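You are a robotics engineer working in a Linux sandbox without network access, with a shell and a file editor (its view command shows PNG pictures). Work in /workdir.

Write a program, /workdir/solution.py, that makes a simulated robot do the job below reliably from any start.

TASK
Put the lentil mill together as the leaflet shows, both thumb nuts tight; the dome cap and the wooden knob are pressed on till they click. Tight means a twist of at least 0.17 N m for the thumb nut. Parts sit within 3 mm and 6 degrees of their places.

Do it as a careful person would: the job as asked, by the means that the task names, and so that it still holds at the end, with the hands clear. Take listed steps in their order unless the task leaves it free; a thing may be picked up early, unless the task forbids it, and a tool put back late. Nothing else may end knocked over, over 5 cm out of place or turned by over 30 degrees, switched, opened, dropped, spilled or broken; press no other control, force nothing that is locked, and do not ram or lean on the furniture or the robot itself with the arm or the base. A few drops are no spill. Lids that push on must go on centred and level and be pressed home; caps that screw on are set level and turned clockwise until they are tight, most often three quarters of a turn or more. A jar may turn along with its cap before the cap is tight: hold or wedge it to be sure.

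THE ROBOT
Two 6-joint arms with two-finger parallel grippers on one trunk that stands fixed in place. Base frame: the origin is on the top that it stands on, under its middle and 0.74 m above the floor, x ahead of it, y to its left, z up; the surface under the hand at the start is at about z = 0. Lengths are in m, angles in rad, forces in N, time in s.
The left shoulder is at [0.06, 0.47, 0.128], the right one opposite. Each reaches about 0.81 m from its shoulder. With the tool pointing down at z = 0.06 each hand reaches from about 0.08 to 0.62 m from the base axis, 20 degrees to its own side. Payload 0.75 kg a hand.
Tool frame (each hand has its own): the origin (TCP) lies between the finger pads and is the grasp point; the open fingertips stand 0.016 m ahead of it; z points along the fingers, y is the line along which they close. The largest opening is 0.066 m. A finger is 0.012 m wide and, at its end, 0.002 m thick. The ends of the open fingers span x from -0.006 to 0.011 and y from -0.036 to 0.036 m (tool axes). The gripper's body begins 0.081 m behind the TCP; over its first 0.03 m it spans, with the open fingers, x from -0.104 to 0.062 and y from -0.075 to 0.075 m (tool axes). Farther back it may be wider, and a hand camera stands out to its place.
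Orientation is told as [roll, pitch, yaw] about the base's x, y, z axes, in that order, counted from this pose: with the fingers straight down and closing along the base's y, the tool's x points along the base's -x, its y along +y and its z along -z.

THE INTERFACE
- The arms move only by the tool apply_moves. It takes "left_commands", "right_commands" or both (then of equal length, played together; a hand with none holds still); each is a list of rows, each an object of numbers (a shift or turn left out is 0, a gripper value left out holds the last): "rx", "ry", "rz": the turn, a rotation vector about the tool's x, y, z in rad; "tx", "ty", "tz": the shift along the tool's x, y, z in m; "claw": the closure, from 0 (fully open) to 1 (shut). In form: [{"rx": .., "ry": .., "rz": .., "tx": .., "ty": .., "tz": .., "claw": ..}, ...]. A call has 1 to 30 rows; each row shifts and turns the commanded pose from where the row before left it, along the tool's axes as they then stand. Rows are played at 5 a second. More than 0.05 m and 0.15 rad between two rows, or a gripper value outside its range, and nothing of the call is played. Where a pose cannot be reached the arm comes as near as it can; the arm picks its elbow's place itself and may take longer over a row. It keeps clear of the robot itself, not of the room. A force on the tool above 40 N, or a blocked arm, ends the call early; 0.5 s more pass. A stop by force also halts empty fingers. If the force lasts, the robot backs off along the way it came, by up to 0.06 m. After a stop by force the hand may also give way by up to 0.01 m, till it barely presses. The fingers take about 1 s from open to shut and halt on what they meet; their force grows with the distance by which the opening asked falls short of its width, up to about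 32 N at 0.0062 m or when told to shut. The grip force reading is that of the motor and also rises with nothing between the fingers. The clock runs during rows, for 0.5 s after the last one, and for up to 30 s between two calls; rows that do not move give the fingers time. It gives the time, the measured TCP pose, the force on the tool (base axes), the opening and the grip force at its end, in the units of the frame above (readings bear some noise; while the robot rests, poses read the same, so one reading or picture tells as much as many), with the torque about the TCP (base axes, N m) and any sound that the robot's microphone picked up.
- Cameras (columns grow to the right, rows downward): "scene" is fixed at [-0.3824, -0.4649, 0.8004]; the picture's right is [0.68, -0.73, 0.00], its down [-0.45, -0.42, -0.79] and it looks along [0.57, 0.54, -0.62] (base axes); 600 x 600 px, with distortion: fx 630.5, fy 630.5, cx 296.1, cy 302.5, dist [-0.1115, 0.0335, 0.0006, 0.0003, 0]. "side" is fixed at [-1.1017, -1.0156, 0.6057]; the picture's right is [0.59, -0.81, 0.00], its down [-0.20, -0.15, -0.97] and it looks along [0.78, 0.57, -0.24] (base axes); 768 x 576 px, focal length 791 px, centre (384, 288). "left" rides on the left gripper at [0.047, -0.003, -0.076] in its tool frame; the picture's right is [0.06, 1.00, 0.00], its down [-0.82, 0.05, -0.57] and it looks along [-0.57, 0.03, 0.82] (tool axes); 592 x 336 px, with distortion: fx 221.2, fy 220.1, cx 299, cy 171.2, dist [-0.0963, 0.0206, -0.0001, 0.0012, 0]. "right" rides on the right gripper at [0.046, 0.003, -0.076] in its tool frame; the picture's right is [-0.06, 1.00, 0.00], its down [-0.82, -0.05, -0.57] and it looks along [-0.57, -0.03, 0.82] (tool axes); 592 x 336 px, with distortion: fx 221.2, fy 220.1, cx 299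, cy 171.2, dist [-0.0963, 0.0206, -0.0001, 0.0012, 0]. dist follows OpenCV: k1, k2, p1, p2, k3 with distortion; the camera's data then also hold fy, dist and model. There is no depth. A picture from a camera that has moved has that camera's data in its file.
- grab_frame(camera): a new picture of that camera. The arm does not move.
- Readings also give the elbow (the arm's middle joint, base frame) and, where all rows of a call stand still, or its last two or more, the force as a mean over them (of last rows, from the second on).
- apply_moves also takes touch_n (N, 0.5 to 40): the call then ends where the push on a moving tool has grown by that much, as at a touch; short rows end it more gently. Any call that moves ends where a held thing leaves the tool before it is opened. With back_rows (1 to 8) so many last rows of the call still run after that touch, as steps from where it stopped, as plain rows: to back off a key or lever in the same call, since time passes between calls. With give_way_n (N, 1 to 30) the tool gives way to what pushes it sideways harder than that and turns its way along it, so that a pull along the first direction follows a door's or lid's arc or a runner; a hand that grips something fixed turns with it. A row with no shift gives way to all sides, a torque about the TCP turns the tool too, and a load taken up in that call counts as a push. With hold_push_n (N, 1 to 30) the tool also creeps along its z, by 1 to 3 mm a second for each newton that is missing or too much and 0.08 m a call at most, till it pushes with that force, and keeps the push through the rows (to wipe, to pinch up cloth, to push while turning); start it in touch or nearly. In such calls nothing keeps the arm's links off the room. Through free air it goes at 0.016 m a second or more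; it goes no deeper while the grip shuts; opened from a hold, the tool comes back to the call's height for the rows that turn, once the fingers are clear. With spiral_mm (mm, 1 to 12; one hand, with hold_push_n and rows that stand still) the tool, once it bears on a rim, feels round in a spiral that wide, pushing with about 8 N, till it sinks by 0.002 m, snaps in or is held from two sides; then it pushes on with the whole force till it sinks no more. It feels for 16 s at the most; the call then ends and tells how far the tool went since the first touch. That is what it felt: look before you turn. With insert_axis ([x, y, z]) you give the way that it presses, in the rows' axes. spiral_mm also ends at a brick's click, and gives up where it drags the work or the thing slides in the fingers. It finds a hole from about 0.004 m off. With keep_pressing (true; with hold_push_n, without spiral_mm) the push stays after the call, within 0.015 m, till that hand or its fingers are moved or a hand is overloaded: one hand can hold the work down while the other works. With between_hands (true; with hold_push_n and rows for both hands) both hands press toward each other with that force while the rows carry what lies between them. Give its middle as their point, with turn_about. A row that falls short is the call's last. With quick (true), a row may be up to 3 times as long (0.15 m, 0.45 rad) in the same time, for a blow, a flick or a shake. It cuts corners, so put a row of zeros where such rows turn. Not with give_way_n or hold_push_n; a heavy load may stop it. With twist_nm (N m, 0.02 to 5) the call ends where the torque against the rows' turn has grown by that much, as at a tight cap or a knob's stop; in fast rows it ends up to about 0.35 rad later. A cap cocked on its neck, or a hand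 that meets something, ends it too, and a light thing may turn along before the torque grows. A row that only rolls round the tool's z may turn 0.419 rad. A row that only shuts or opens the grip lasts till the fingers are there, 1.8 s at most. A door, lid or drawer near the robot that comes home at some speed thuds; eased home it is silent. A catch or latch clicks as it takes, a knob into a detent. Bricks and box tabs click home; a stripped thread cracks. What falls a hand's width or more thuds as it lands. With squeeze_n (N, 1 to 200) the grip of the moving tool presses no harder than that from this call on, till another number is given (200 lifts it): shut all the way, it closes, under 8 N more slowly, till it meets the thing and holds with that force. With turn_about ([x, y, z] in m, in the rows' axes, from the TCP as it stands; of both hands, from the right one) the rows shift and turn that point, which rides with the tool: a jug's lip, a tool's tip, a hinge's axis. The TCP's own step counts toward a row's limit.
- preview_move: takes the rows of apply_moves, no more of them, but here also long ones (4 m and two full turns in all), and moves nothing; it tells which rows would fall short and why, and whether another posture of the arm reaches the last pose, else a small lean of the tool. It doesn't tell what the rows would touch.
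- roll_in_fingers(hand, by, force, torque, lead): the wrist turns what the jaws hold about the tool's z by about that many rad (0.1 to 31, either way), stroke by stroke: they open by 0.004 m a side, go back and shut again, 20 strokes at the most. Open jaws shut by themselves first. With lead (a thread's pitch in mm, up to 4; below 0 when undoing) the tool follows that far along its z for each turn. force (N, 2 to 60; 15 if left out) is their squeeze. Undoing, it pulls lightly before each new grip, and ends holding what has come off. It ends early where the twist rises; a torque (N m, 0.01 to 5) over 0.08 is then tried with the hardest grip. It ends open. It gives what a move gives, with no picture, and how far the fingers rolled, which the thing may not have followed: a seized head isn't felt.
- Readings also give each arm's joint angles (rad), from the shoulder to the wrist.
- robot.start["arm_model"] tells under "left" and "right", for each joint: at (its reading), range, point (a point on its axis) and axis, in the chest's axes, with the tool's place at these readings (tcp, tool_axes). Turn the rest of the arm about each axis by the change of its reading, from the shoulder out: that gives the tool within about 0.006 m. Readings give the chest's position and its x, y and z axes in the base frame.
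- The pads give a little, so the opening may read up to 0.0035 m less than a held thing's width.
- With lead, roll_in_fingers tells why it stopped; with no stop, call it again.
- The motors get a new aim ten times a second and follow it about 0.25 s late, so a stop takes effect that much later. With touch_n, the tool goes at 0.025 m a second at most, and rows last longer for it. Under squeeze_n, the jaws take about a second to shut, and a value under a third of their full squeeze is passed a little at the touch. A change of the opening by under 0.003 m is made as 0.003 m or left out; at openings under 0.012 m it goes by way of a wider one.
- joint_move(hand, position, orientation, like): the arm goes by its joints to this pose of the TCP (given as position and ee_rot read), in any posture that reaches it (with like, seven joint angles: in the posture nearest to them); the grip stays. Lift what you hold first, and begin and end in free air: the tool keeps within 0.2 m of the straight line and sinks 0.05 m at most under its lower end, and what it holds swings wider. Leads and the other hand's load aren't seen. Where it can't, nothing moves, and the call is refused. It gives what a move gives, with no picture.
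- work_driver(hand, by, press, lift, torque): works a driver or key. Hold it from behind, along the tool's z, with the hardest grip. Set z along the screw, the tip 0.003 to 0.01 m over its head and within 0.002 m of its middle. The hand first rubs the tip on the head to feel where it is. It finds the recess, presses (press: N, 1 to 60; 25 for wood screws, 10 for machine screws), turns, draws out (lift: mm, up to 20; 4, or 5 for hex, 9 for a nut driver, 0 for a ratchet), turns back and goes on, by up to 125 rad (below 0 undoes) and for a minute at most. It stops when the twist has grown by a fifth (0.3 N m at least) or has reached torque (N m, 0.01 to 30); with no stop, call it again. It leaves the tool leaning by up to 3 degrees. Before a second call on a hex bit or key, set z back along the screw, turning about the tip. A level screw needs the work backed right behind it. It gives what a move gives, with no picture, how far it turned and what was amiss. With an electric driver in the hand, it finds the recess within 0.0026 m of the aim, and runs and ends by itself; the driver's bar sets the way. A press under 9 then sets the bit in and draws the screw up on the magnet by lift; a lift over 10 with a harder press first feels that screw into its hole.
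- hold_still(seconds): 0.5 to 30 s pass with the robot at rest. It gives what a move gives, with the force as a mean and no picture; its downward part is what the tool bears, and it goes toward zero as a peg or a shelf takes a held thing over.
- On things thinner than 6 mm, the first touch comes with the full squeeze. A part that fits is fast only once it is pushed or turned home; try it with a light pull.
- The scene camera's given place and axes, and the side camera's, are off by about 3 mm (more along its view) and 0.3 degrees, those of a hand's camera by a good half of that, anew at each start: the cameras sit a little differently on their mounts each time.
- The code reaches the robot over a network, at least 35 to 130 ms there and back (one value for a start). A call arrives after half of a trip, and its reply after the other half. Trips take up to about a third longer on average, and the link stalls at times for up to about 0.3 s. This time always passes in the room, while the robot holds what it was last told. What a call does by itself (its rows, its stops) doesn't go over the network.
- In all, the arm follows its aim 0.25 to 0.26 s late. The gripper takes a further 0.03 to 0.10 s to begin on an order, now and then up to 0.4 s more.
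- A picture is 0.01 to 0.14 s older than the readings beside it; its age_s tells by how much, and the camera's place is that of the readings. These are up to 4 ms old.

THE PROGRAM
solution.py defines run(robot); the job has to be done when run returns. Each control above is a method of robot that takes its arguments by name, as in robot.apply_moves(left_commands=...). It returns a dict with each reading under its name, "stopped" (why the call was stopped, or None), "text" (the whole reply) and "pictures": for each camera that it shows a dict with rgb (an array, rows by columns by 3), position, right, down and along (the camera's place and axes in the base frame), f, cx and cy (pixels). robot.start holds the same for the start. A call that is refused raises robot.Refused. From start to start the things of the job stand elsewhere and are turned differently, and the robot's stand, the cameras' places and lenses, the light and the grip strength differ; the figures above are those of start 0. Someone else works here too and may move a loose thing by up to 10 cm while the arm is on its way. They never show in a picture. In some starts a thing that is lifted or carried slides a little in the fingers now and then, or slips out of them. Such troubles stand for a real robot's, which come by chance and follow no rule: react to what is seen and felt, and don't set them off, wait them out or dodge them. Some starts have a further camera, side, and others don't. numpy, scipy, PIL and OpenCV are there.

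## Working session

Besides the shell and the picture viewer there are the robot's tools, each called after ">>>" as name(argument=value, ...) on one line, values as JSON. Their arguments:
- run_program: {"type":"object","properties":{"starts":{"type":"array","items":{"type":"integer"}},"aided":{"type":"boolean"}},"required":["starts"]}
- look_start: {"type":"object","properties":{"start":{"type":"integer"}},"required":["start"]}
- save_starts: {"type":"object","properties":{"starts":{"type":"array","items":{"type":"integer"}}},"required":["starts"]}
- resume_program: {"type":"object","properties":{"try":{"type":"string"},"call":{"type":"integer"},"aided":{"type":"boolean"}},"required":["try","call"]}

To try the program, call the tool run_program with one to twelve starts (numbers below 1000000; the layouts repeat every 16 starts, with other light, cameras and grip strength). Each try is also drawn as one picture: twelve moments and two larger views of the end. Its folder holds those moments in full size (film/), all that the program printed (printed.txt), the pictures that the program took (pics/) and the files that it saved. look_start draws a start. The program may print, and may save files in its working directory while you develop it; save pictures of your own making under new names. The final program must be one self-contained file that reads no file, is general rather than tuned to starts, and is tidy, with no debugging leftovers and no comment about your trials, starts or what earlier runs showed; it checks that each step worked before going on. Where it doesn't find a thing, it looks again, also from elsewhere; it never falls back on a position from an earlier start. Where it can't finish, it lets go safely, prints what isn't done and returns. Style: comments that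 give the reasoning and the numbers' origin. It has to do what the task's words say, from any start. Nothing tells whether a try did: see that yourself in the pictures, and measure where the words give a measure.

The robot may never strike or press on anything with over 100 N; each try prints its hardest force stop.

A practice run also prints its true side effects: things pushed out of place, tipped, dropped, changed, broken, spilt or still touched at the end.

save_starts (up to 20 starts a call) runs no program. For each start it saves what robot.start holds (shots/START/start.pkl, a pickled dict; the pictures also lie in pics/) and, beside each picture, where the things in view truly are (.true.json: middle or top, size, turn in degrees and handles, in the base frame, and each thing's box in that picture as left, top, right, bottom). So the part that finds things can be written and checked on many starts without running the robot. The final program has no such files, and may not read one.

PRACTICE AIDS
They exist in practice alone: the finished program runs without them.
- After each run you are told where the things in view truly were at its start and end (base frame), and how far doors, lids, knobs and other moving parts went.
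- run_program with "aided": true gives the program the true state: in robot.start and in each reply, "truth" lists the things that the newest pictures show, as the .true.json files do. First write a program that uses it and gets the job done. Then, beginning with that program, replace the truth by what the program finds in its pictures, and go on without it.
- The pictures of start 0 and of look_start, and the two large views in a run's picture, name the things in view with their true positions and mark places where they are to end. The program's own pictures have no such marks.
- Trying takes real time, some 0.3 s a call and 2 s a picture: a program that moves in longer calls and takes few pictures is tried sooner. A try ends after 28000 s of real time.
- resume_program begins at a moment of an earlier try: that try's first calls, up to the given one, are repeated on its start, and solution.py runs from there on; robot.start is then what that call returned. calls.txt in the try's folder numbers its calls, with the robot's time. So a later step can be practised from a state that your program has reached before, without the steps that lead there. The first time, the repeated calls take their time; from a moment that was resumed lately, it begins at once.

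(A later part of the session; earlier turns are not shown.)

>>> run_program(starts=[153,154,155,156,157,158,159,160,161,162,163,164], aided=true)

```text
start 153: the program ran to its end; ended at 1646 s after 867 calls; force stops 0; side effects: none; picture: runs/039_start153/film.png
truly, at the start (base frame, m): flour drawer middle [0.202, 0.224, 0.019], turned 104.0 degrees; spindle middle [0.404, -0.074, 0.059], turned -89.0 degrees; cone burr middle [0.23, 0.103, 0.01], turned 110.0 degrees; ring burr middle [0.304, -0.121, 0.01], turned 14.0 degrees; hopper middle [0.302, 0.425, 0.018], turned 176.0 degrees; spacer collar middle [0.401, -0.219, 0.005], turned -65.0 degrees; mill crank middle [0.403, -0.141, 0.013], turned -23.0 degrees; thumb nut middle [0.379, 0.242, 0.008], turned 34.0 degrees; thumb nut middle [0.207, 0.021, 0.008], turned 124.0 degrees; dome cap middle [0.233, -0.243, 0.007], turned 128.0 degrees; wooden knob middle [0.221, -0.062, 0.015], turned 76.0 degrees; mung bean box middle [0.308, -0.491, 0.02], turned -88.0 degrees; red pepper tin middle [0.232, -0.491, 0.02], turned -90.0 degrees; wheat box middle [0.382, -0.491, 0.02], turned -92.0 degrees; red tape gun middle [0.364, -0.365, 0.029], turned 0.0 degrees; cress seed box middle [0.456, -0.491, 0.02], turned -94.0 degrees
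truly, at the end (base frame, m): flour drawer middle [0.326, 0.069, 0.027], turned -90.0 degrees; spindle middle [0.345, 0.07, 0.098], turned -91.0 degrees; cone burr middle [0.345, 0.071, 0.076], turned -91.0 degrees; ring burr middle [0.345, 0.07, 0.076], turned 90.0 degrees; hopper middle [0.344, 0.071, 0.104], turned -90.0 degrees; spacer collar middle [0.344, 0.07, 0.127], turned 167.0 degrees; mill crank middle [0.345, 0.039, 0.143], turned -90.0 degrees; thumb nut middle [0.345, 0.0, 0.098], turned -32.0 degrees; thumb nut middle [0.345, 0.14, 0.098], turned 47.0 degrees; dome cap middle [0.345, 0.07, 0.151], turned -63.0 degrees; wooden knob middle [0.345, 0.006, 0.155], turned 140.0 degrees; wheat box middle [0.382, -0.491, 0.02], turned -92.0 degrees; red tape gun middle [0.364, -0.365, 0.029], turned 0.0 degrees; mung bean box middle [0.308, -0.491, 0.02], turned -88.0 degrees; cress seed box middle [0.456, -0.491, 0.02], turned -94.0 degrees; red pepper tin middle [0.232, -0.491, 0.02], turned -90.0 degrees
Mishap with the flour drawer: stopped in row 5 (left hand): the held thing left the tool
Mishap with the thumb nut: dev drop
Mishap with the thumb nut: dev drop
Mishap with the wooden knob: dev drop
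The mill is put together.

start 154: the program ran to its end; ended at 2352 s after 1223 calls; force stops 0; side effects: none; picture: runs/039_start154/film.png
truly, at the start (base frame, m): flour drawer middle [0.168, 0.179, 0.019], turned -7.0 degrees; spindle middle [0.386, -0.073, 0.059], turned -89.0 degrees; cone burr middle [0.389, -0.145, 0.01], turned -136.0 degrees; ring burr middle [0.132, -0.056, 0.01], turned 162.0 degrees; hopper middle [0.327, 0.391, 0.018], turned -39.0 degrees; spacer collar middle [0.376, 0.25, 0.005], turned -157.0 degrees; mill crank middle [0.189, -0.161, 0.013], turned 137.0 degrees; thumb nut middle [0.272, -0.114, 0.008], turned -144.0 degrees; thumb nut middle [0.261, 0.036, 0.008], turned 21.0 degrees; dome cap middle [0.219, 0.045, 0.007], turned 160.0 degrees; wooden knob middle [0.27, -0.025, 0.015], turned 165.0 degrees; spindle block middle [0.386, -0.073, 0.009], turned -89.0 degrees; mill leaflet middle [0.617, 0.153, 0.133], turned -90.0 degrees; red tape gun middle [0.364, -0.365, 0.029], turned 0.0 degrees
truly, at the end (base frame, m): flour drawer middle [0.326, 0.069, 0.027], turned -90.0 degrees; spindle middle [0.345, 0.07, 0.098], turned -90.0 degrees; cone burr middle [0.345, 0.07, 0.076], turned 180.0 degrees; ring burr middle [0.345, 0.07, 0.076], turned -91.0 degrees; hopper middle [0.345, 0.069, 0.104], turned -90.0 degrees; spacer collar middle [0.345, 0.069, 0.127], turned 141.0 degrees; mill crank middle [0.346, 0.038, 0.143], turned -90.0 degrees; thumb nut middle [0.345, 0.0, 0.098], turned 49.0 degrees; thumb nut middle [0.345, 0.14, 0.098], turned -70.0 degrees; dome cap middle [0.345, 0.069, 0.151], turned 100.0 degrees; wooden knob middle [0.065, -0.015, 0.012], turned -60.0 degrees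; wheat box middle [0.382, -0.491, 0.02], turned -92.0 degrees; red tape gun middle [0.363, -0.365, 0.029], turned 0.0 degrees; mung bean box middle [0.308, -0.491, 0.02], turned -88.0 degrees; cress seed box middle [0.456, -0.491, 0.02], turned -94.0 degrees; red pepper tin middle [0.232, -0.491, 0.02], turned -90.0 degrees
truly, parts that move: brown carton left wall turns from 90 (shut) to 0 (open) degrees: 2 at the start, 2 to 2 on the way, 2 at the end
Mishap with the cone burr: dev drop
Mishap with the thumb nut: stopped in row 6 (left hand): the held thing left the tool
Mishap with the thumb nut: stopped in row 5 (left hand): the held thing left the tool
Mishap with the wooden knob: dev drop
Mishap with the wooden knob: a move fell short
Mishap with the wooden knob: a move fell short
Mishap with the wooden knob: a move fell short
Mishap with the wooden knob: a move fell short
Mishap with the wooden knob: a move fell short
Mishap with the wooden knob: a move fell short
Mishap with the wooden knob: a move fell short
Mishap with the wooden knob: a move fell short
Mishap with the wooden knob: a move fell short
Mishap with the wooden knob: the wooden knob is not where it was
Mishap with the wooden knob: the wooden knob is not where it was
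Giving up: too many mishaps with the wooden knob
Not fitted: wooden knob

start 155: the program ran to its end; ended at 1657 s after 891 calls; force stops 0; side effects: none; picture: runs/039_start155/film.png
truly, at the start (base frame, m): flour drawer middle [0.411, 0.22, 0.019], turned -30.0 degrees; spindle middle [0.349, -0.132, 0.059], turned -79.0 degrees; cone burr middle [0.199, -0.013, 0.01], turned -105.0 degrees; ring burr middle [0.167, -0.123, 0.01], turned 51.0 degrees; hopper middle [0.401, 0.391, 0.018], turned 121.0 degrees; spacer collar middle [0.251, 0.03, 0.005], turned 78.0 degrees; mill crank middle [0.276, -0.261, 0.013], turned 7.0 degrees; thumb nut middle [0.269, -0.086, 0.008], turned -122.0 degrees; thumb nut middle [0.227, 0.151, 0.008], turned 166.0 degrees; dome cap middle [0.396, -0.242, 0.007], turned 4.0 degrees; wooden knob middle [0.419, -0.172, 0.015], turned 151.0 degrees; spindle block middle [0.349, -0.132, 0.009], turned -79.0 degrees; mill leaflet middle [0.585, 0.06, 0.133], turned -92.0 degrees; red tape gun middle [0.364, -0.365, 0.029], turned 0.0 degrees
truly, at the end (base frame, m): flour drawer middle [0.326, 0.07, 0.027], turned -90.0 degrees; spindle middle [0.345, 0.07, 0.098], turned -90.0 degrees; cone burr middle [0.345, 0.07, 0.076], turned 0.0 degrees; ring burr middle [0.344, 0.07, 0.076], turned 90.0 degrees; hopper middle [0.345, 0.069, 0.104], turned 90.0 degrees; spacer collar middle [0.346, 0.07, 0.127], turned -58.0 degrees; mill crank middle [0.346, 0.038, 0.143], turned -90.0 degrees; thumb nut middle [0.345, 0.14, 0.098], turned 32.0 degrees; thumb nut middle [0.345, 0.0, 0.098], turned 0.0 degrees; dome cap middle [0.346, 0.07, 0.151], turned -160.0 degrees; wooden knob middle [0.345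, 0.005, 0.155], turned -93.0 degrees; wheat box middle [0.382, -0.491, 0.02], turned -92.0 degrees; mung bean box middle [0.308, -0.491, 0.02], turned -88.0 degrees; red tape gun middle [0.364, -0.365, 0.029], turned 0.0 degrees; cress seed box middle [0.456, -0.491, 0.02], turned -94.0 degrees; red pepper tin middle [0.232, -0.491, 0.02], turned -90.0 degrees
Mishap with the flour drawer: the spacer collar is not where it was
Mishap with the thumb nut: dev drop
Mishap with the spacer collar: dev drop
Mishap with the dome cap: the dome cap is not where it was
Mishap with the wooden knob: dev drop
The mill is put together.

start 156: the program ran to its end; ended at 1656 s after 926 calls; force stops 0; side effects: none; picture: runs/039_start156/film.png
truly, at the start (base frame, m): flour drawer middle [0.154, 0.159, 0.019], turned -102.0 degrees; spindle middle [0.367, -0.077, 0.059], turned -89.0 degrees; cone burr middle [0.462, -0.251, 0.01], turned -24.0 degrees; ring burr middle [0.352, -0.155, 0.01], turned 4.0 degrees; hopper middle [0.237, 0.38, 0.018], turned 124.0 degrees; spacer collar middle [0.45, -0.159, 0.005], turned 113.0 degrees; mill crank middle [0.262, -0.094, 0.013], turned -52.0 degrees; thumb nut middle [0.235, 0.02, 0.008], turned -88.0 degrees; thumb nut middle [0.471, 0.38, 0.008], turned 80.0 degrees; dome cap middle [0.095, 0.003, 0.007], turned -28.0 degrees; wooden knob middle [0.082, -0.143, 0.015], turned 160.0 degrees; spindle block middle [0.367, -0.077, 0.009], turned -89.0 degrees; mill leaflet middle [0.594, 0.085, 0.133], turned -94.0 degrees; red tape gun middle [0.364, -0.365, 0.029], turned 0.0 degrees
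truly, at the end (base frame, m): flour drawer middle [0.326, 0.069, 0.027], turned -90.0 degrees; spindle middle [0.345, 0.069, 0.098], turned -89.0 degrees; cone burr middle [0.345, 0.069, 0.076], turned -179.0 degrees; ring burr middle [0.345, 0.07, 0.076], turned 90.0 degrees; hopper middle [0.345, 0.069, 0.104], turned 90.0 degrees; spacer collar middle [0.345, 0.069, 0.127], turned -152.0 degrees; mill crank middle [0.345, 0.037, 0.143], turned -89.0 degrees; thumb nut middle [0.345, 0.14, 0.098], turned -52.0 degrees; thumb nut middle [0.345, 0.0, 0.098], turned 11.0 degrees; dome cap middle [0.345, 0.068, 0.152], turned -166.0 degrees; wooden knob middle [0.345, 0.003, 0.154], turned 94.0 degrees; wheat box middle [0.382, -0.491, 0.02], turned -92.0 degrees; red tape gun middle [0.364, -0.365, 0.029], turned 0.0 degrees; mung bean box middle [0.308, -0.491, 0.02], turned -88.0 degrees; cress seed box middle [0.456, -0.491, 0.02], turned -94.0 degrees; red pepper tin middle [0.232, -0.491, 0.02], turned -90.0 degrees
truly, parts that move: brown carton left wall turns from 90 (shut) to 0 (open) degrees: 2 at the start, 2 to 2 on the way, 2 at the end; brown carton left bottom flap turns from 90 (shut) to 0 (open) degrees: 0 at the start, 0 to 0 on the way, 0 at the end
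Mishap with the hopper: stopped in row 6 (left hand): the held thing left the tool
Mishap with the thumb nut: dev drop
Mishap with the thumb nut: stopped in row 8 (left hand): the held thing left the tool
Mishap with the thumb nut: stopped in row 6 (left hand): the held thing left the tool
Mishap with the spacer collar: dev drop
Mishap with the dome cap: dev drop
The mill is put together.

start 157: the program ran to its end; ended at 1954 s after 950 calls; force stops 0; side effects: none; picture: runs/039_start157/film.png
truly, at the start (base frame, m): flour drawer middle [0.207, 0.171, 0.019], turned -62.0 degrees; spindle middle [0.463, -0.079, 0.059], turned -57.0 degrees; cone burr middle [0.416, -0.168, 0.01], turned -68.0 degrees; ring burr middle [0.234, 0.005, 0.01], turned 119.0 degrees; hopper middle [0.265, 0.299, 0.018], turned 9.0 degrees; spacer collar middle [0.155, -0.102, 0.005], turned -14.0 degrees; mill crank middle [0.337, -0.099, 0.013], turned 123.0 degrees; thumb nut middle [0.461, 0.373, 0.008], turned -56.0 degrees; thumb nut middle [0.49, 0.043, 0.008], turned 156.0 degrees; dome cap middle [0.265, -0.093, 0.007], turned -36.0 degrees; wooden knob middle [0.468, -0.154, 0.015], turned 17.0 degrees; spindle block middle [0.463, -0.079, 0.009], turned -57.0 degrees; mill leaflet middle [0.625, 0.099, 0.133], turned -88.0 degrees; red tape gun middle [0.364, -0.365, 0.029], turned 0.0 degrees
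truly, at the end (base frame, m): flour drawer middle [0.326, 0.07, 0.027], turned -90.0 degrees; spindle middle [0.345, 0.07, 0.098], turned -90.0 degrees; cone burr middle [0.345, 0.07, 0.076], turned 180.0 degrees; ring burr middle [0.345, 0.07, 0.076], turned -90.0 degrees; hopper middle [0.345, 0.07, 0.104], turned 90.0 degrees; spacer collar middle [0.345, 0.07, 0.127], turned 142.0 degrees; mill crank middle [0.165, 0.051, 0.01], turned -117.0 degrees; thumb nut middle [0.345, 0.0, 0.098], turned -172.0 degrees; thumb nut middle [0.345, 0.14, 0.098], turned -104.0 degrees; dome cap middle [0.265, -0.093, 0.007], turned -36.0 degrees; wooden knob middle [0.468, -0.154, 0.015], turned 17.0 degrees; wheat box middle [0.382, -0.491, 0.02], turned -92.0 degrees; mung bean box middle [0.308, -0.491, 0.02], turned -88.0 degrees; red tape gun middle [0.364, -0.365, 0.029], turned 0.0 degrees; cress seed box middle [0.456, -0.491, 0.02], turned -94.0 degrees; red pepper tin middle [0.232, -0.491, 0.02], turned -90.0 degrees
Mishap with the thumb nut: dev drop
Mishap with the mill crank: dev drop
Mishap with the mill crank: stopped in row 6 (left hand): the held thing left the tool
Mishap with the mill crank: stopped in row 16 (right hand): the held thing left the tool
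Giving up: too many mishaps with the mill crank
Not fitted: mill crank, dome cap, wooden knob

start 158: the program ran to its end; ended at 1378 s after 773 calls; force stops 0; side effects: none; picture: runs/039_start158/film.png
truly, at the start (base frame, m): flour drawer middle [0.203, 0.27, 0.019], turned -90.0 degrees; spindle middle [0.463, -0.051, 0.059], turned -117.0 degrees; cone burr middle [0.223, -0.061, 0.01], turned 110.0 degrees; ring burr middle [0.2, 0.075, 0.01], turned -94.0 degrees; hopper middle [0.235, 0.433, 0.018], turned 85.0 degrees; spacer collar middle [0.228, 0.169, 0.005], turned 51.0 degrees; mill crank middle [0.526, -0.17, 0.013], turned -148.0 degrees; thumb nut middle [0.331, 0.279, 0.008], turned 68.0 degrees; thumb nut middle [0.417, 0.387, 0.008], turned 79.0 degrees; dome cap middle [0.196, -0.163, 0.007], turned -5.0 degrees; wooden knob middle [0.272, -0.215, 0.015], turned -91.0 degrees; spindle block middle [0.463, -0.051, 0.009], turned -117.0 degrees; red tape gun middle [0.364, -0.315, 0.029], turned 0.0 degrees; mill leaflet middle [0.621, 0.153, 0.133], turned -87.0 degrees; wheat box middle [0.382, -0.441, 0.02], turned -92.0 degrees
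truly, at the end (base frame, m): flour drawer middle [0.326, 0.119, 0.027], turned -90.0 degrees; spindle middle [0.345, 0.12, 0.098], turned -90.0 degrees; cone burr middle [0.345, 0.119, 0.076], turned 90.0 degrees; ring burr middle [0.345, 0.12, 0.076], turned -90.0 degrees; hopper middle [0.345, 0.12, 0.104], turned 90.0 degrees; spacer collar middle [0.296, 0.076, 0.071], turned 28.0 degrees; mill crank middle [0.526, -0.17, 0.013], turned -148.0 degrees; thumb nut middle [0.345, 0.19, 0.098], turned -61.0 degrees; thumb nut middle [0.345, 0.05, 0.098], turned 7.0 degrees; dome cap middle [0.196, -0.163, 0.007], turned -5.0 degrees; wooden knob middle [0.272, -0.215, 0.015], turned -91.0 degrees; wheat box middle [0.382, -0.441, 0.02], turned -92.0 degrees; mung bean box middle [0.308, -0.441, 0.02], turned -88.0 degrees; cress seed box middle [0.456, -0.441, 0.02], turned -94.0 degrees; red tape gun middle [0.364, -0.315, 0.029], turned 0.0 degrees; red pepper tin middle [0.232, -0.441, 0.02], turned -90.0 degrees
Mishap with the thumb nut: dev drop
Mishap with the spacer collar: dev drop
Mishap with the spacer collar: the spacer collar is not where it was
Mishap with the spacer collar: the spacer collar is not where it was
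Mishap with the spacer collar: the spacer collar is not where it was
dev: not found

start 159: the program ran to its end; ended at 1328 s after 713 calls; force stops 0; side effects: none; picture: runs/039_start159/film.png
truly, at the start (base frame, m): flour drawer middle [0.21, 0.224, 0.019], turned 2.0 degrees; spindle middle [0.395, -0.07, 0.059], turned -86.0 degrees; cone burr middle [0.376, 0.238, 0.01], turned 65.0 degrees; ring burr middle [0.089, -0.069, 0.01], turned 1.0 degrees; hopper middle [0.273, 0.387, 0.018], turned -97.0 degrees; spacer collar middle [0.167, 0.073, 0.005], turned 146.0 degrees; mill crank middle [0.376, -0.219, 0.013], turned -143.0 degrees; thumb nut middle [0.44, 0.353, 0.008], turned -31.0 degrees; thumb nut middle [0.17, 0.135, 0.008], turned -49.0 degrees; dome cap middle [0.542, -0.195, 0.007], turned 44.0 degrees; wooden knob middle [0.309, -0.148, 0.015], turned -154.0 degrees; spindle block middle [0.395, -0.07, 0.009], turned -86.0 degrees; mill leaflet middle [0.595, 0.098, 0.133], turned -87.0 degrees; red tape gun middle [0.364, -0.365, 0.029], turned 0.0 degrees
truly, at the end (base frame, m): flour drawer middle [0.326, 0.07, 0.027], turned -90.0 degrees; spindle middle [0.345, 0.069, 0.098], turned -90.0 degrees; cone burr middle [0.346, 0.07, 0.076], turned 0.0 degrees; ring burr middle [0.346, 0.07, 0.076], turned 91.0 degrees; hopper middle [0.346, 0.069, 0.104], turned -90.0 degrees; spacer collar middle [0.346, 0.069, 0.128], turned -178.0 degrees; mill crank middle [0.345, 0.036, 0.143], turned -90.0 degrees; thumb nut middle [0.345, 0.14, 0.098], turned -123.0 degrees; thumb nut middle [0.345, 0.0, 0.098], turned -110.0 degrees; dome cap middle [0.346, 0.068, 0.152], turned 162.0 degrees; wooden knob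 middle [0.345, 0.003, 0.154], turned -66.0 degrees; wheat box middle [0.382, -0.491, 0.02], turned -92.0 degrees; red tape gun middle [0.364, -0.365, 0.029], turned 0.0 degrees; mung bean box middle [0.308, -0.491, 0.02], turned -88.0 degrees; cress seed box middle [0.456, -0.491, 0.02], turned -94.0 degrees; red pepper tin middle [0.232, -0.491, 0.02], turned -90.0 degrees
Mishap with the cone burr: dev drop
Mishap with the spacer collar: dev drop
The mill is put together.

start 160: the program ran to its end; ended at 1991 s after 1062 calls; force stops 0; side effects: none; picture: runs/039_start160/film.png
truly, at the start (base frame, m): flour drawer middle [0.232, 0.301, 0.019], turned 39.0 degrees; spindle middle [0.405, -0.025, 0.059], turned -88.0 degrees; cone burr middle [0.136, -0.068, 0.01], turned 87.0 degrees; ring burr middle [0.275, -0.045, 0.01], turned 70.0 degrees; hopper middle [0.475, 0.406, 0.018], turned -176.0 degrees; spacer collar middle [0.122, -0.147, 0.005], turned 171.0 degrees; mill crank middle [0.164, 0.097, 0.013], turned 18.0 degrees; thumb nut middle [0.208, 0.186, 0.008], turned -146.0 degrees; thumb nut middle [0.363, 0.484, 0.008], turned 163.0 degrees; dome cap middle [0.396, -0.205, 0.007], turned -145.0 degrees; wooden knob middle [0.357, -0.094, 0.015], turned -97.0 degrees; mung bean box middle [0.308, -0.441, 0.02], turned -88.0 degrees; red pepper tin middle [0.232, -0.441, 0.02], turned -90.0 degrees; wheat box middle [0.382, -0.441, 0.02], turned -92.0 degrees; brown carton left bottom flap middle [0.258, -0.595, 0.011], turned to 0.0 degrees (shut 90.0, open 0.0); brown carton left wall middle [0.35, -0.595, 0.011], turned to 2.0 degrees (shut 90.0, open 0.0)
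truly, at the end (base frame, m): flour drawer middle [0.326, 0.119, 0.027], turned -90.0 degrees; spindle middle [0.345, 0.119, 0.098], turned -179.0 degrees; cone burr middle [0.345, 0.12, 0.076], turned 2.0 degrees; ring burr middle [0.345, 0.12, 0.076], turned 90.0 degrees; hopper middle [0.346, 0.119, 0.104], turned -90.0 degrees; spacer collar middle [0.346, 0.119, 0.127], turned 160.0 degrees; mill crank middle [0.345, 0.087, 0.143], turned -91.0 degrees; thumb nut middle [0.345, 0.05, 0.098], turned -65.0 degrees; thumb nut middle [0.345, 0.19, 0.098], turned 74.0 degrees; dome cap middle [0.345, 0.118, 0.152], turned 37.0 degrees; wooden knob middle [0.344, 0.053, 0.155], turned 84.0 degrees; wheat box middle [0.382, -0.441, 0.02], turned -92.0 degrees; mung bean box middle [0.308, -0.441, 0.02], turned -88.0 degrees; cress seed box middle [0.456, -0.441, 0.02], turned -94.0 degrees; red tape gun middle [0.364, -0.315, 0.029], turned 0.0 degrees; red pepper tin middle [0.232, -0.441, 0.02], turned -90.0 degrees
truly, parts that move: brown carton left bottom flap turns from 90 (shut) to 0 (open) degrees: 0 at the start, 0 to 0 on the way, 0 at the end; brown carton left wall turns from 90 (shut) to 0 (open) degrees: 2 at the start, 2 to 2 on the way, 2 at the end
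Mishap with the spindle: dev drop
Mishap with the thumb nut: dev drop
Mishap with the thumb nut: the fingers did not close on the thumb nut
Mishap with the thumb nut: stopped in row 6 (left hand): the held thing left the tool
Mishap with the wooden knob: dev drop
The mill is put together.

start 161: the program ran to its end; ended at 654 s after 357 calls; force stops 0; side effects: none; picture: runs/039_start161/film.png
truly, at the start (base frame, m): flour drawer middle [0.366, 0.301, 0.019], turned -83.0 degrees; spindle middle [0.416, -0.093, 0.059], turned -100.0 degrees; cone burr middle [0.396, -0.167, 0.01], turned 67.0 degrees; ring burr middle [0.181, -0.051, 0.01], turned -142.0 degrees; hopper middle [0.371, 0.438, 0.018], turned 14.0 degrees; spacer collar middle [0.225, 0.045, 0.005], turned -36.0 degrees; mill crank middle [0.283, -0.086, 0.013], turned 12.0 degrees; thumb nut middle [0.204, 0.242, 0.008], turned 60.0 degrees; thumb nut middle [0.195, 0.146, 0.008], turned -59.0 degrees; dome cap middle [0.143, -0.131, 0.007], turned -61.0 degrees; wooden knob middle [0.263, -0.221, 0.015], turned -156.0 degrees; spindle block middle [0.416, -0.093, 0.009], turned -100.0 degrees; mill leaflet middle [0.587, 0.139, 0.133], turned -91.0 degrees; red tape gun middle [0.364, -0.365, 0.029], turned 0.0 degrees
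truly, at the end (base frame, m): flour drawer middle [0.326, 0.069, 0.027], turned -90.0 degrees; spindle middle [0.345, 0.07, 0.098], turned -91.0 degrees; cone burr middle [0.345, 0.07, 0.076], turned 0.0 degrees; ring burr middle [0.346, 0.07, 0.076], turned -89.0 degrees; hopper middle [0.297, 0.189, 0.031], turned 18.0 degrees; spacer collar middle [0.222, -0.002, 0.005], turned -36.0 degrees; mill crank middle [0.283, -0.086, 0.013], turned 12.0 degrees; thumb nut middle [0.204, 0.242, 0.008], turned 60.0 degrees; thumb nut middle [0.195, 0.146, 0.008], turned -59.0 degrees; dome cap middle [0.143, -0.131, 0.007], turned -61.0 degrees; wooden knob middle [0.263, -0.221, 0.015], turned -156.0 degrees; wheat box middle [0.382, -0.491, 0.02], turned -92.0 degrees; mung bean box middle [0.308, -0.491, 0.02], turned -88.0 degrees; red tape gun middle [0.364, -0.365, 0.029], turned 0.0 degrees; cress seed box middle [0.456, -0.491, 0.02], turned -94.0 degrees; brown carton left wall middle [0.35, -0.645, 0.011], turned to 2.0 degrees (shut 90.0, open 0.0)
truly, parts that move: brown carton left wall turns from 90 (shut) to 0 (open) degrees: 2 at the start, 2 to 2 on the way, 2 at the end; brown carton left top flap turns from 90 (shut) to 0 (open) degrees: 0 at the start, 0 to 0 on the way, 0 at the end; brown carton left bottom flap turns from 90 (shut) to 0 (open) degrees: 0 at the start, 0 to 0 on the way, 0 at the end
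Mishap with the hopper: dev drop
dev: not found

start 162: the program ran to its end; ended at 1209 s after 646 calls; force stops 0; side effects: none; picture: runs/039_start162/film.png
truly, at the start (base frame, m): flour drawer middle [0.192, 0.134, 0.019], turned 3.0 degrees; spindle middle [0.377, -0.127, 0.059], turned -111.0 degrees; cone burr middle [0.268, -0.084, 0.01], turned 51.0 degrees; ring burr middle [0.184, 0.007, 0.01], turned -34.0 degrees; hopper middle [0.254, 0.347, 0.018], turned 147.0 degrees; spacer collar middle [0.429, 0.126, 0.005], turned 83.0 degrees; mill crank middle [0.24, -0.241, 0.013], turned 168.0 degrees; thumb nut middle [0.428, 0.194, 0.008], turned -164.0 degrees; thumb nut middle [0.382, 0.242, 0.008], turned -101.0 degrees; dome cap middle [0.271, -0.13, 0.007], turned -1.0 degrees; wooden knob middle [0.395, -0.25, 0.015], turned 77.0 degrees; spindle block middle [0.377, -0.127, 0.009], turned -111.0 degrees; mill leaflet middle [0.591, 0.018, 0.133], turned -98.0 degrees; red tape gun middle [0.364, -0.365, 0.029], turned 0.0 degrees
truly, at the end (base frame, m): flour drawer middle [0.326, 0.069, 0.027], turned -90.0 degrees; spindle middle [0.345, 0.07, 0.098], turned -90.0 degrees; cone burr middle [0.344, 0.07, 0.076], turned 0.0 degrees; ring burr middle [0.345, 0.07, 0.076], turned 90.0 degrees; hopper middle [0.344, 0.069, 0.104], turned 90.0 degrees; spacer collar middle [0.429, 0.126, 0.005], turned 83.0 degrees; mill crank middle [0.24, -0.241, 0.013], turned 168.0 degrees; thumb nut middle [0.345, 0.14, 0.098], turned 114.0 degrees; thumb nut middle [0.436, 0.246, 0.011], turned -168.0 degrees; dome cap middle [0.248, -0.187, 0.007], turned 155.0 degrees; wooden knob middle [0.395, -0.25, 0.015], turned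 77.0 degrees; wheat box middle [0.382, -0.491, 0.02], turned -92.0 degrees; red tape gun middle [0.364, -0.365, 0.029], turned 0.0 degrees; mung bean box middle [0.308, -0.491, 0.02], turned -88.0 degrees; cress seed box middle [0.456, -0.491, 0.02], turned -94.0 degrees; red pepper tin middle [0.232, -0.491, 0.02], turned -90.0 degrees
truly, parts that move: brown carton left wall turns from 90 (shut) to 0 (open) degrees: 2 at the start, 2 to 2 on the way, 2 at the end; brown carton left bottom flap turns from 90 (shut) to 0 (open) degrees: 0 at the start, 0 to 0 on the way, 0 at the end
Mishap with the spindle: dev drop
Mishap with the cone burr: the cone burr is not where it was
Mishap with the thumb nut: dev drop
Mishap with the thumb nut: the fingers did not close on the thumb nut
Mishap with the thumb nut: the thumb nut is not where it was
Mishap with the thumb nut: the thumb nut is not where it was
dev: not found

start 163: the program ran to its end; ended at 627 s after 350 calls; force stops 0; side effects: none; picture: runs/039_start163/film.png
truly, at the start (base frame, m): flour drawer middle [0.236, 0.251, 0.019], turned -106.0 degrees; spindle middle [0.288, -0.087, 0.059], turned -88.0 degrees; cone burr middle [0.23, 0.014, 0.01], turned 3.0 degrees; ring burr middle [0.33, -0.258, 0.01], turned 80.0 degrees; hopper middle [0.412, 0.326, 0.018], turned 1.0 degrees; spacer collar middle [0.47, -0.198, 0.005], turned -4.0 degrees; mill crank middle [0.185, 0.074, 0.013], turned 95.0 degrees; thumb nut middle [0.45, 0.204, 0.008], turned 112.0 degrees; thumb nut middle [0.462, 0.132, 0.008], turned -93.0 degrees; dome cap middle [0.392, -0.076, 0.007], turned -164.0 degrees; wooden knob middle [0.239, -0.156, 0.015], turned -104.0 degrees; mung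 bean box middle [0.308, -0.491, 0.02], turned -88.0 degrees; red pepper tin middle [0.232, -0.491, 0.02], turned -90.0 degrees; wheat box middle [0.382, -0.491, 0.02], turned -92.0 degrees; red tape gun middle [0.364, -0.365, 0.029], turned 0.0 degrees; cress seed box middle [0.456, -0.491, 0.02], turned -94.0 degrees
truly, at the end (base frame, m): flour drawer middle [0.326, 0.07, 0.027], turned -90.0 degrees; spindle middle [0.345, 0.07, 0.098], turned -90.0 degrees; cone burr middle [0.346, 0.07, 0.076], turned -89.0 degrees; ring burr middle [0.346, 0.07, 0.076], turned 90.0 degrees; hopper middle [0.509, 0.154, 0.032], turned 82.0 degrees; spacer collar middle [0.47, -0.198, 0.005], turned -4.0 degrees; mill crank middle [0.139, 0.181, 0.013], turned -150.0 degrees; thumb nut middle [0.45, 0.204, 0.008], turned 112.0 degrees; thumb nut middle [0.46, 0.132, 0.008], turned -89.0 degrees; dome cap middle [0.392, -0.076, 0.007], turned -164.0 degrees; wooden knob middle [0.239, -0.156, 0.015], turned -104.0 degrees; wheat box middle [0.382, -0.491, 0.02], turned -92.0 degrees; mung bean box middle [0.308, -0.491, 0.02], turned -88.0 degrees; red tape gun middle [0.364, -0.365, 0.029], turned 0.0 degrees; cress seed box middle [0.456, -0.491, 0.02], turned -94.0 degrees; brown carton left wall middle [0.35, -0.645, 0.011], turned to 2.0 degrees (shut 90.0, open 0.0)
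truly, parts that move: brown carton left bottom flap turns from 90 (shut) to 0 (open) degrees: 0 at the start, 0 to 0 on the way, 0 at the end; brown carton left wall turns from 90 (shut) to 0 (open) degrees: 2 at the start, 2 to 2 on the way, 2 at the end; brown carton left top flap turns from 90 (shut) to 0 (open) degrees: 0 at the start, 0 to 0 on the way, 0 at the end
Mishap with the hopper: dev drop
dev: not found

start 164: the program ran to its end; ended at 621 s after 322 calls; force stops 0; side effects: none; picture: runs/039_start164/film.png
truly, at the start (base frame, m): flour drawer middle [0.212, 0.166, 0.019], turned -168.0 degrees; spindle middle [0.436, -0.083, 0.059], turned -107.0 degrees; cone burr middle [0.136, 0.05, 0.01], turned -53.0 degrees; ring burr middle [0.255, -0.099, 0.01], turned -169.0 degrees; hopper middle [0.238, 0.349, 0.018], turned -34.0 degrees; spacer collar middle [0.375, -0.27, 0.005], turned -171.0 degrees; mill crank middle [0.148, -0.16, 0.013], turned 92.0 degrees; thumb nut middle [0.448, 0.194, 0.008], turned 62.0 degrees; thumb nut middle [0.242, 0.062, 0.008], turned 110.0 degrees; dome cap middle [0.449, 0.135, 0.007], turned 3.0 degrees; wooden knob middle [0.318, -0.072, 0.015], turned -24.0 degrees; spindle block middle [0.436, -0.083, 0.009], turned -107.0 degrees; mill leaflet middle [0.584, 0.121, 0.133], turned -89.0 degrees; red tape gun middle [0.364, -0.365, 0.029], turned 0.0 degrees
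truly, at the end (base frame, m): flour drawer middle [0.326, 0.07, 0.027], turned -90.0 degrees; spindle middle [0.345, 0.07, 0.098], turned -90.0 degrees; cone burr middle [0.345, 0.07, 0.076], turned -180.0 degrees; ring burr middle [0.345, 0.07, 0.076], turned -90.0 degrees; hopper middle [0.398, 0.228, 0.018], turned -49.0 degrees; spacer collar middle [0.375, -0.27, 0.005], turned -171.0 degrees; mill crank middle [0.148, -0.16, 0.013], turned 92.0 degrees; thumb nut middle [0.45, 0.194, 0.008], turned 62.0 degrees; thumb nut middle [0.195, -0.037, 0.008], turned 50.0 degrees; dome cap middle [0.449, 0.135, 0.007], turned 3.0 degrees; wooden knob middle [0.318, -0.072, 0.015], turned -24.0 degrees; wheat box middle [0.382, -0.491, 0.02], turned -92.0 degrees; mung bean box middle [0.308, -0.491, 0.02], turned -88.0 degrees; red tape gun middle [0.364, -0.365, 0.029], turned 0.0 degrees; cress seed box middle [0.456, -0.491, 0.02], turned -94.0 degrees; red pepper tin middle [0.232, -0.491, 0.02], turned -90.0 degrees
truly, parts that move: brown carton left bottom flap turns from 90 (shut) to 0 (open) degrees: 0 at the start, 0 to 0 on the way, 0 at the end
Mishap with the hopper: dev drop
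dev: not found
```

```bash
cd /workdir; for s in 164 162; do echo == $s; L=$(grep -n "DROPPED" runs/039_start$s/dev.txt | tail -1 | cut -d: -f1); sed -n "$L,+200p" runs/039_start$s/dev.txt | grep "DROPPED\|search\|LIES\|TROU\|shift\|rests\|loose\|opening\|found" | cut -c1-170 | awk '{k=$0; sub(/search [0-9]+/,"",k); if (k!=p) print; p=k}' | head -40; done
```

```text
== 164
   DROPPED hopper [345.   99.2 204.4]
   search 0 ['hopper'] []
LIES hopper [ 47.  159.6  18. ] 180
   search 1 ['hopper'] []
   search 2 ['hopper'] [('thumb nut', 45, 81, 100)]
   search 4 ['hopper'] [('thumb nut', 43, 98, 100)]
   search 7 ['hopper'] [('thumb nut', 46, 144, 100)]
   search 16 ['hopper'] [('thumb nut', 43, 176, 100)]
   search 23 ['hopper'] [('thumb nut', 45, 187, 100)]
== 162
   DROPPED thumb nut [341.7 138.4 125.5]
   #84 loose 0.48 142 [339.4 139.1  87.9] -60 [-0.9  0.3 -1.6 -2.5 -3.9  0. ] T[428, 194, 8] -164 0
   opening 5.3 23.7 26.7
TROUBLE the fingers did not close on the thumb nut ['advance:2898', 'take_up_again:2844', 'grasp:2196', 'close_on:2184']
   search 0 ['thumb nut'] []
   search 1 [] [('thumb nut', 74, 23, 100)]
   search 2 [] [('thumb nut', 80, 100, 100)]
   search 3 [] []
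found 3 crank(267,-249)0.70/0.4 nut(423,193)0.82/1.6 nut(423,193)0.79/2.0 collar(425,125)0.70/0.4 cap(244,-188)0.70/0.4 knob(392,-252)0.70/0.4
   CHECK thumb nut loose 399
ROUND thumb nut loose 5 765.6
   rests [(100, 77, 93), (100, 77, 93), (73, 64, 70), (-1, 30, 20), (-99, 39, 48)]
   #88 loose 0.77 148 [423.  192.4   0.7] 0  T[428, 194, 8] -164 0
   opening 22.0 23.7 27.2
   CHECK thumb nut loose 525
STEP thumb nut loose 1 989.5
   #92 loose 0.1 147 [409.3 190.9   0. ] 0  T[436, 246, 11] -168 90
TROUBLE the thumb nut is not where it was ['advance:2896', 'fetch:2801', 'take:2212']
   search 0 ['thumb nut'] []
   search 2 [] [('thumb nut', 45, 67, 100)]
   search 3 [] []
found 3 crank(267,-249)0.70/0.4 collar(425,125)0.77/0.9 cap(244,-188)0.70/0.4 knob(392,-252)0.70/0.4 nut(434,246)0.40/1.5
   CHECK thumb nut loose 538
ROUND thumb nut loose 3 1008.6
   #96 loose 0.28 146 [432.1 249.8  -0.6] 0  T[436, 246, 11] -168 90
TROUBLE the thumb nut is not where it was ['advance:2896', 'fetch:2801', 'take:2212']
   search 0 ['thumb nut'] []
   search 1 ['thumb nut'] [('spacer collar', 77, 22, 100)]
   search 2 ['thumb nut'] []
```

```bash
cd /workdir && for s in 157 154; do echo == $s; L=$(grep -n "TEST" runs/039_start$s/dev.txt | tail -1 | cut -d: -f1); sed -n "$L,+400p" runs/039_start$s/dev.txt | grep "DROPPED\|LIES\|TROU\|shift\|!!\|set down" | cut -c1-190 | head -34; done
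```

```text
== 157
TROUBLE dev drop ['advance:2885', 'lower:3048', 'lower:2339', 'travel:1452', 'swing:3043']
   DROPPED mill crank [336.5  80.1 184. ]
LIES mill crank [-245.7  199.3    7. ] 169
  shift mill crank left [25.  0.  8.] 0.011 0.029 2.596 [202.9  61.6]
   set down [-0.2 -0.1  1.2  2.4  5.   2.9]
LIES mill crank [-154.7  -34.7    7. ] 169
  shift mill crank left [25.  0.  8.] 0.011 0.029 1.9 [210.4  71.8]
   !! stopped in row 6 (left hand): the held thing left the tool; the commanded pose is now the measured one
TROUBLE stopped in row 6 (left hand): the held thing left the tool; the commanded pose is now the measured one ['advance:2896', 'fetch:2797', 'shift:2751', 'take:2222', 'glide:1132', 'play:1
   DROPPED mill crank [208.1  56.5  44.6]
LIES mill crank [-153.7  -33.7    7. ] 169
  shift mill crank left [25.  0.  8.] 0.011 0.029 1.846 [149.5  48.4]
   set down [-0.4  0.7  1.4  6.9 -2.4 -7. ]
LIES mill crank [-158.7  -36.7    7. ] 169
  shift mill crank left [25.  0.  8.] 0.011 0.029 2.007 [117.6  62.3]
   set down [ 0.4 -0.   0.8 -1.  -7.  -3.5]
LIES mill crank [-201.7  -34.7    7. ] 169
  shift mill crank right [25.  0.  8.] 0.011 0.029 3.146 [202.5  62.2]
   set down [ 1.3 -1.  -1.2 -4.4  5.4 -7.7]
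LIES mill crank [-163.7  -27.7    7. ] 169
  shift mill crank left [25.  0.  8.] 0.011 0.029 1.83 [149.4  47.9]
   set down [-0.3  0.8  1.1  3.3 -1.8 -4.8]
LIES mill crank [-158.7  -37.7    7. ] 169
  shift mill crank left [25.  0.  8.] 0.011 0.029 2.008 [117.7  62.3]
   set down [ 0.1  0.5  1.  -2.3 -4.1 -9.2]
LIES mill crank [-201.7  -33.7    7. ] 169
  shift mill crank right [25.  0.  8.] 0.011 0.029 3.144 [202.3  62.4]
   !! stopped in row 16 (right hand): the held thing left the tool; the commanded pose is now the measured one
TROUBLE stopped in row 16 (right hand): the held thing left the tool; the commanded pose is now the measured one ['advance:2896', 'fetch:2797', 'shift:2752', 'set_down:2237', 'travel:1452', 
   DROPPED mill crank [201.9  63.5  35.5]
LIES mill crank [-176.7  -19.7   10. ] 90
== 154
TROUBLE dev drop ['advance:2885', 'lower:3048', 'lower:2339', 'travel:1452', 'swing:3043']
   DROPPED wooden knob [334.7   6.5 170. ]
LIES wooden knob [-272.6  -88.2   12. ] 71
  shift wooden knob left [ 0.  0. 18.] 0.027 0.045 4.204 [200.1 -27.1]
   !! left hand out of reach, approached as far as the arm can: row 1 (row 1: the arm would meet the robot's body; short by 0.006 m and 0.017 rad)
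TROUBLE a move fell short ['advance:2896', 'fetch:2797', 'shift:2751', 'take:2221', 'grasp:2196', 'close_on:2179', 'arrive:1136', 'glide:1132', 'play:1074']
  shift wooden knob left [ 0.  0. 18.] 0.027 0.045 4.125 [200.  -26.2]
   !! left hand out of reach, approached as far as the arm can: row 1 (row 1: the arm would meet the robot's body; short by 0.004 m and 0.0 rad)
TROUBLE a move fell short ['advance:2896', 'fetch:2797', 'shift:2751', 'take:2221', 'grasp:2196', 'close_on:2179', 'arrive:1136', 'glide:1132', 'play:1074']
  shift wooden knob left [ 0.  0. 18.] 0.027 0.045 4.194 [200.  -26.2]
   !! left hand out of reach, approached as far as the arm can: row 1 (row 1: the arm would meet the robot's body; short by 0.006 m and 0.017 rad)
TROUBLE a move fell short ['advance:2896', 'fetch:2797', 'shift:2751', 'take:2220', 'glide:1132', 'play:1074']
  shift wooden knob left [ 0.  0. 18.] 0.027 0.045 4.204 [199.9 -26.3]
   !! left hand out of reach, approached as far as the arm can: row 1 (row 1: the arm would meet the robot's body; short by 0.004 m and 0.0 rad)
TROUBLE a move fell short ['advance:2896', 'fetch:2797', 'shift:2751', 'take:2221', 'grasp:2196', 'close_on:2179', 'arrive:1136', 'glide:1132', 'play:1074']
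  shift wooden knob left [ 0.  0. 18.] 0.027 0.045 4.216 [200.1 -26.2]
   !! left hand out of reach, approached as far as the arm can: row 1 (row 1: the arm would meet the robot's body; short by 0.005 m and 0.0 rad)
TROUBLE a move fell short ['advance:2896', 'fetch:2797', 'shift:2751', 'take:2221', 'grasp:2196', 'close_on:2179', 'arrive:1136', 'glide:1132', 'play:1074']
  shift wooden knob left [ 0.  0. 18.] 0.027 0.045 4.218 [200.1 -26.2]
   !! left hand out of reach, approached as far as the arm can: row 1 (row 1: the arm would meet the robot's body; short by 0.004 m and 0.0 rad)
TROUBLE a move fell short ['advance:2896', 'fetch:2797', 'shift:2751', 'take:2221', 'grasp:2196', 'close_on:2179', 'arrive:1136', 'glide:1132', 'play:1074']
  shift wooden knob left [ 0.  0. 18.] 0.027 0.045 4.135 [200.1 -26.2]
   !! left hand out of reach, approached as far as the arm can: row 1 (row 1: the arm would meet the robot's body; short by 0.006 m and 0.0 rad)
TROUBLE a move fell short ['advance:2896', 'fetch:2797', 'shift:2751', 'take:2221', 'grasp:2196', 'close_on:2179', 'arrive:1136', 'glide:1132', 'play:1074']
  shift wooden knob left [ 0.  0. 18.] 0.027 0.045 4.158 [200.1 -27. ]
   !! left hand out of reach, approached as far as the arm can: row 1 (row 1: the arm would meet the robot's body; short by 0.006 m and 0.017 rad)
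TROUBLE a move fell short ['advance:2896', 'fetch:2797', 'shift:2751', 'take:2221', 'grasp:2196', 'close_on:2179', 'arrive:1136', 'glide:1132', 'play:1074']
  shift wooden knob left [ 0.  0. 18.] 0.027 0.045 4.028 [200.  -26.6]
   !! left hand out of reach, approached as far as the arm can: row 1 (row 1: the arm would meet the robot's body; short by 0.007 m and 0.017 rad)
TROUBLE a move fell short ['advance:2896', 'fetch:2797', 'shift:2751', 'take:2221', 'grasp:2196', 'close_on:2179', 'arrive:1136', 'glide:1132', 'play:1074']
  shift wooden knob right [-5.7  0.  15. ] 0.03 0.04 5.241 [200.   14.6]
TROUBLE the wooden knob is not where it was ['advance:2896', 'fetch:2797', 'shift:2751', 'take:2212']
  shift wooden knob right [-6.5  0.  17.2] 0.033 0.043 7.015 [148.3 153.2]
TROUBLE the wooden knob is not where it was ['advance:2896', 'fetch:2797', 'shift:2751', 'take:2212']
```

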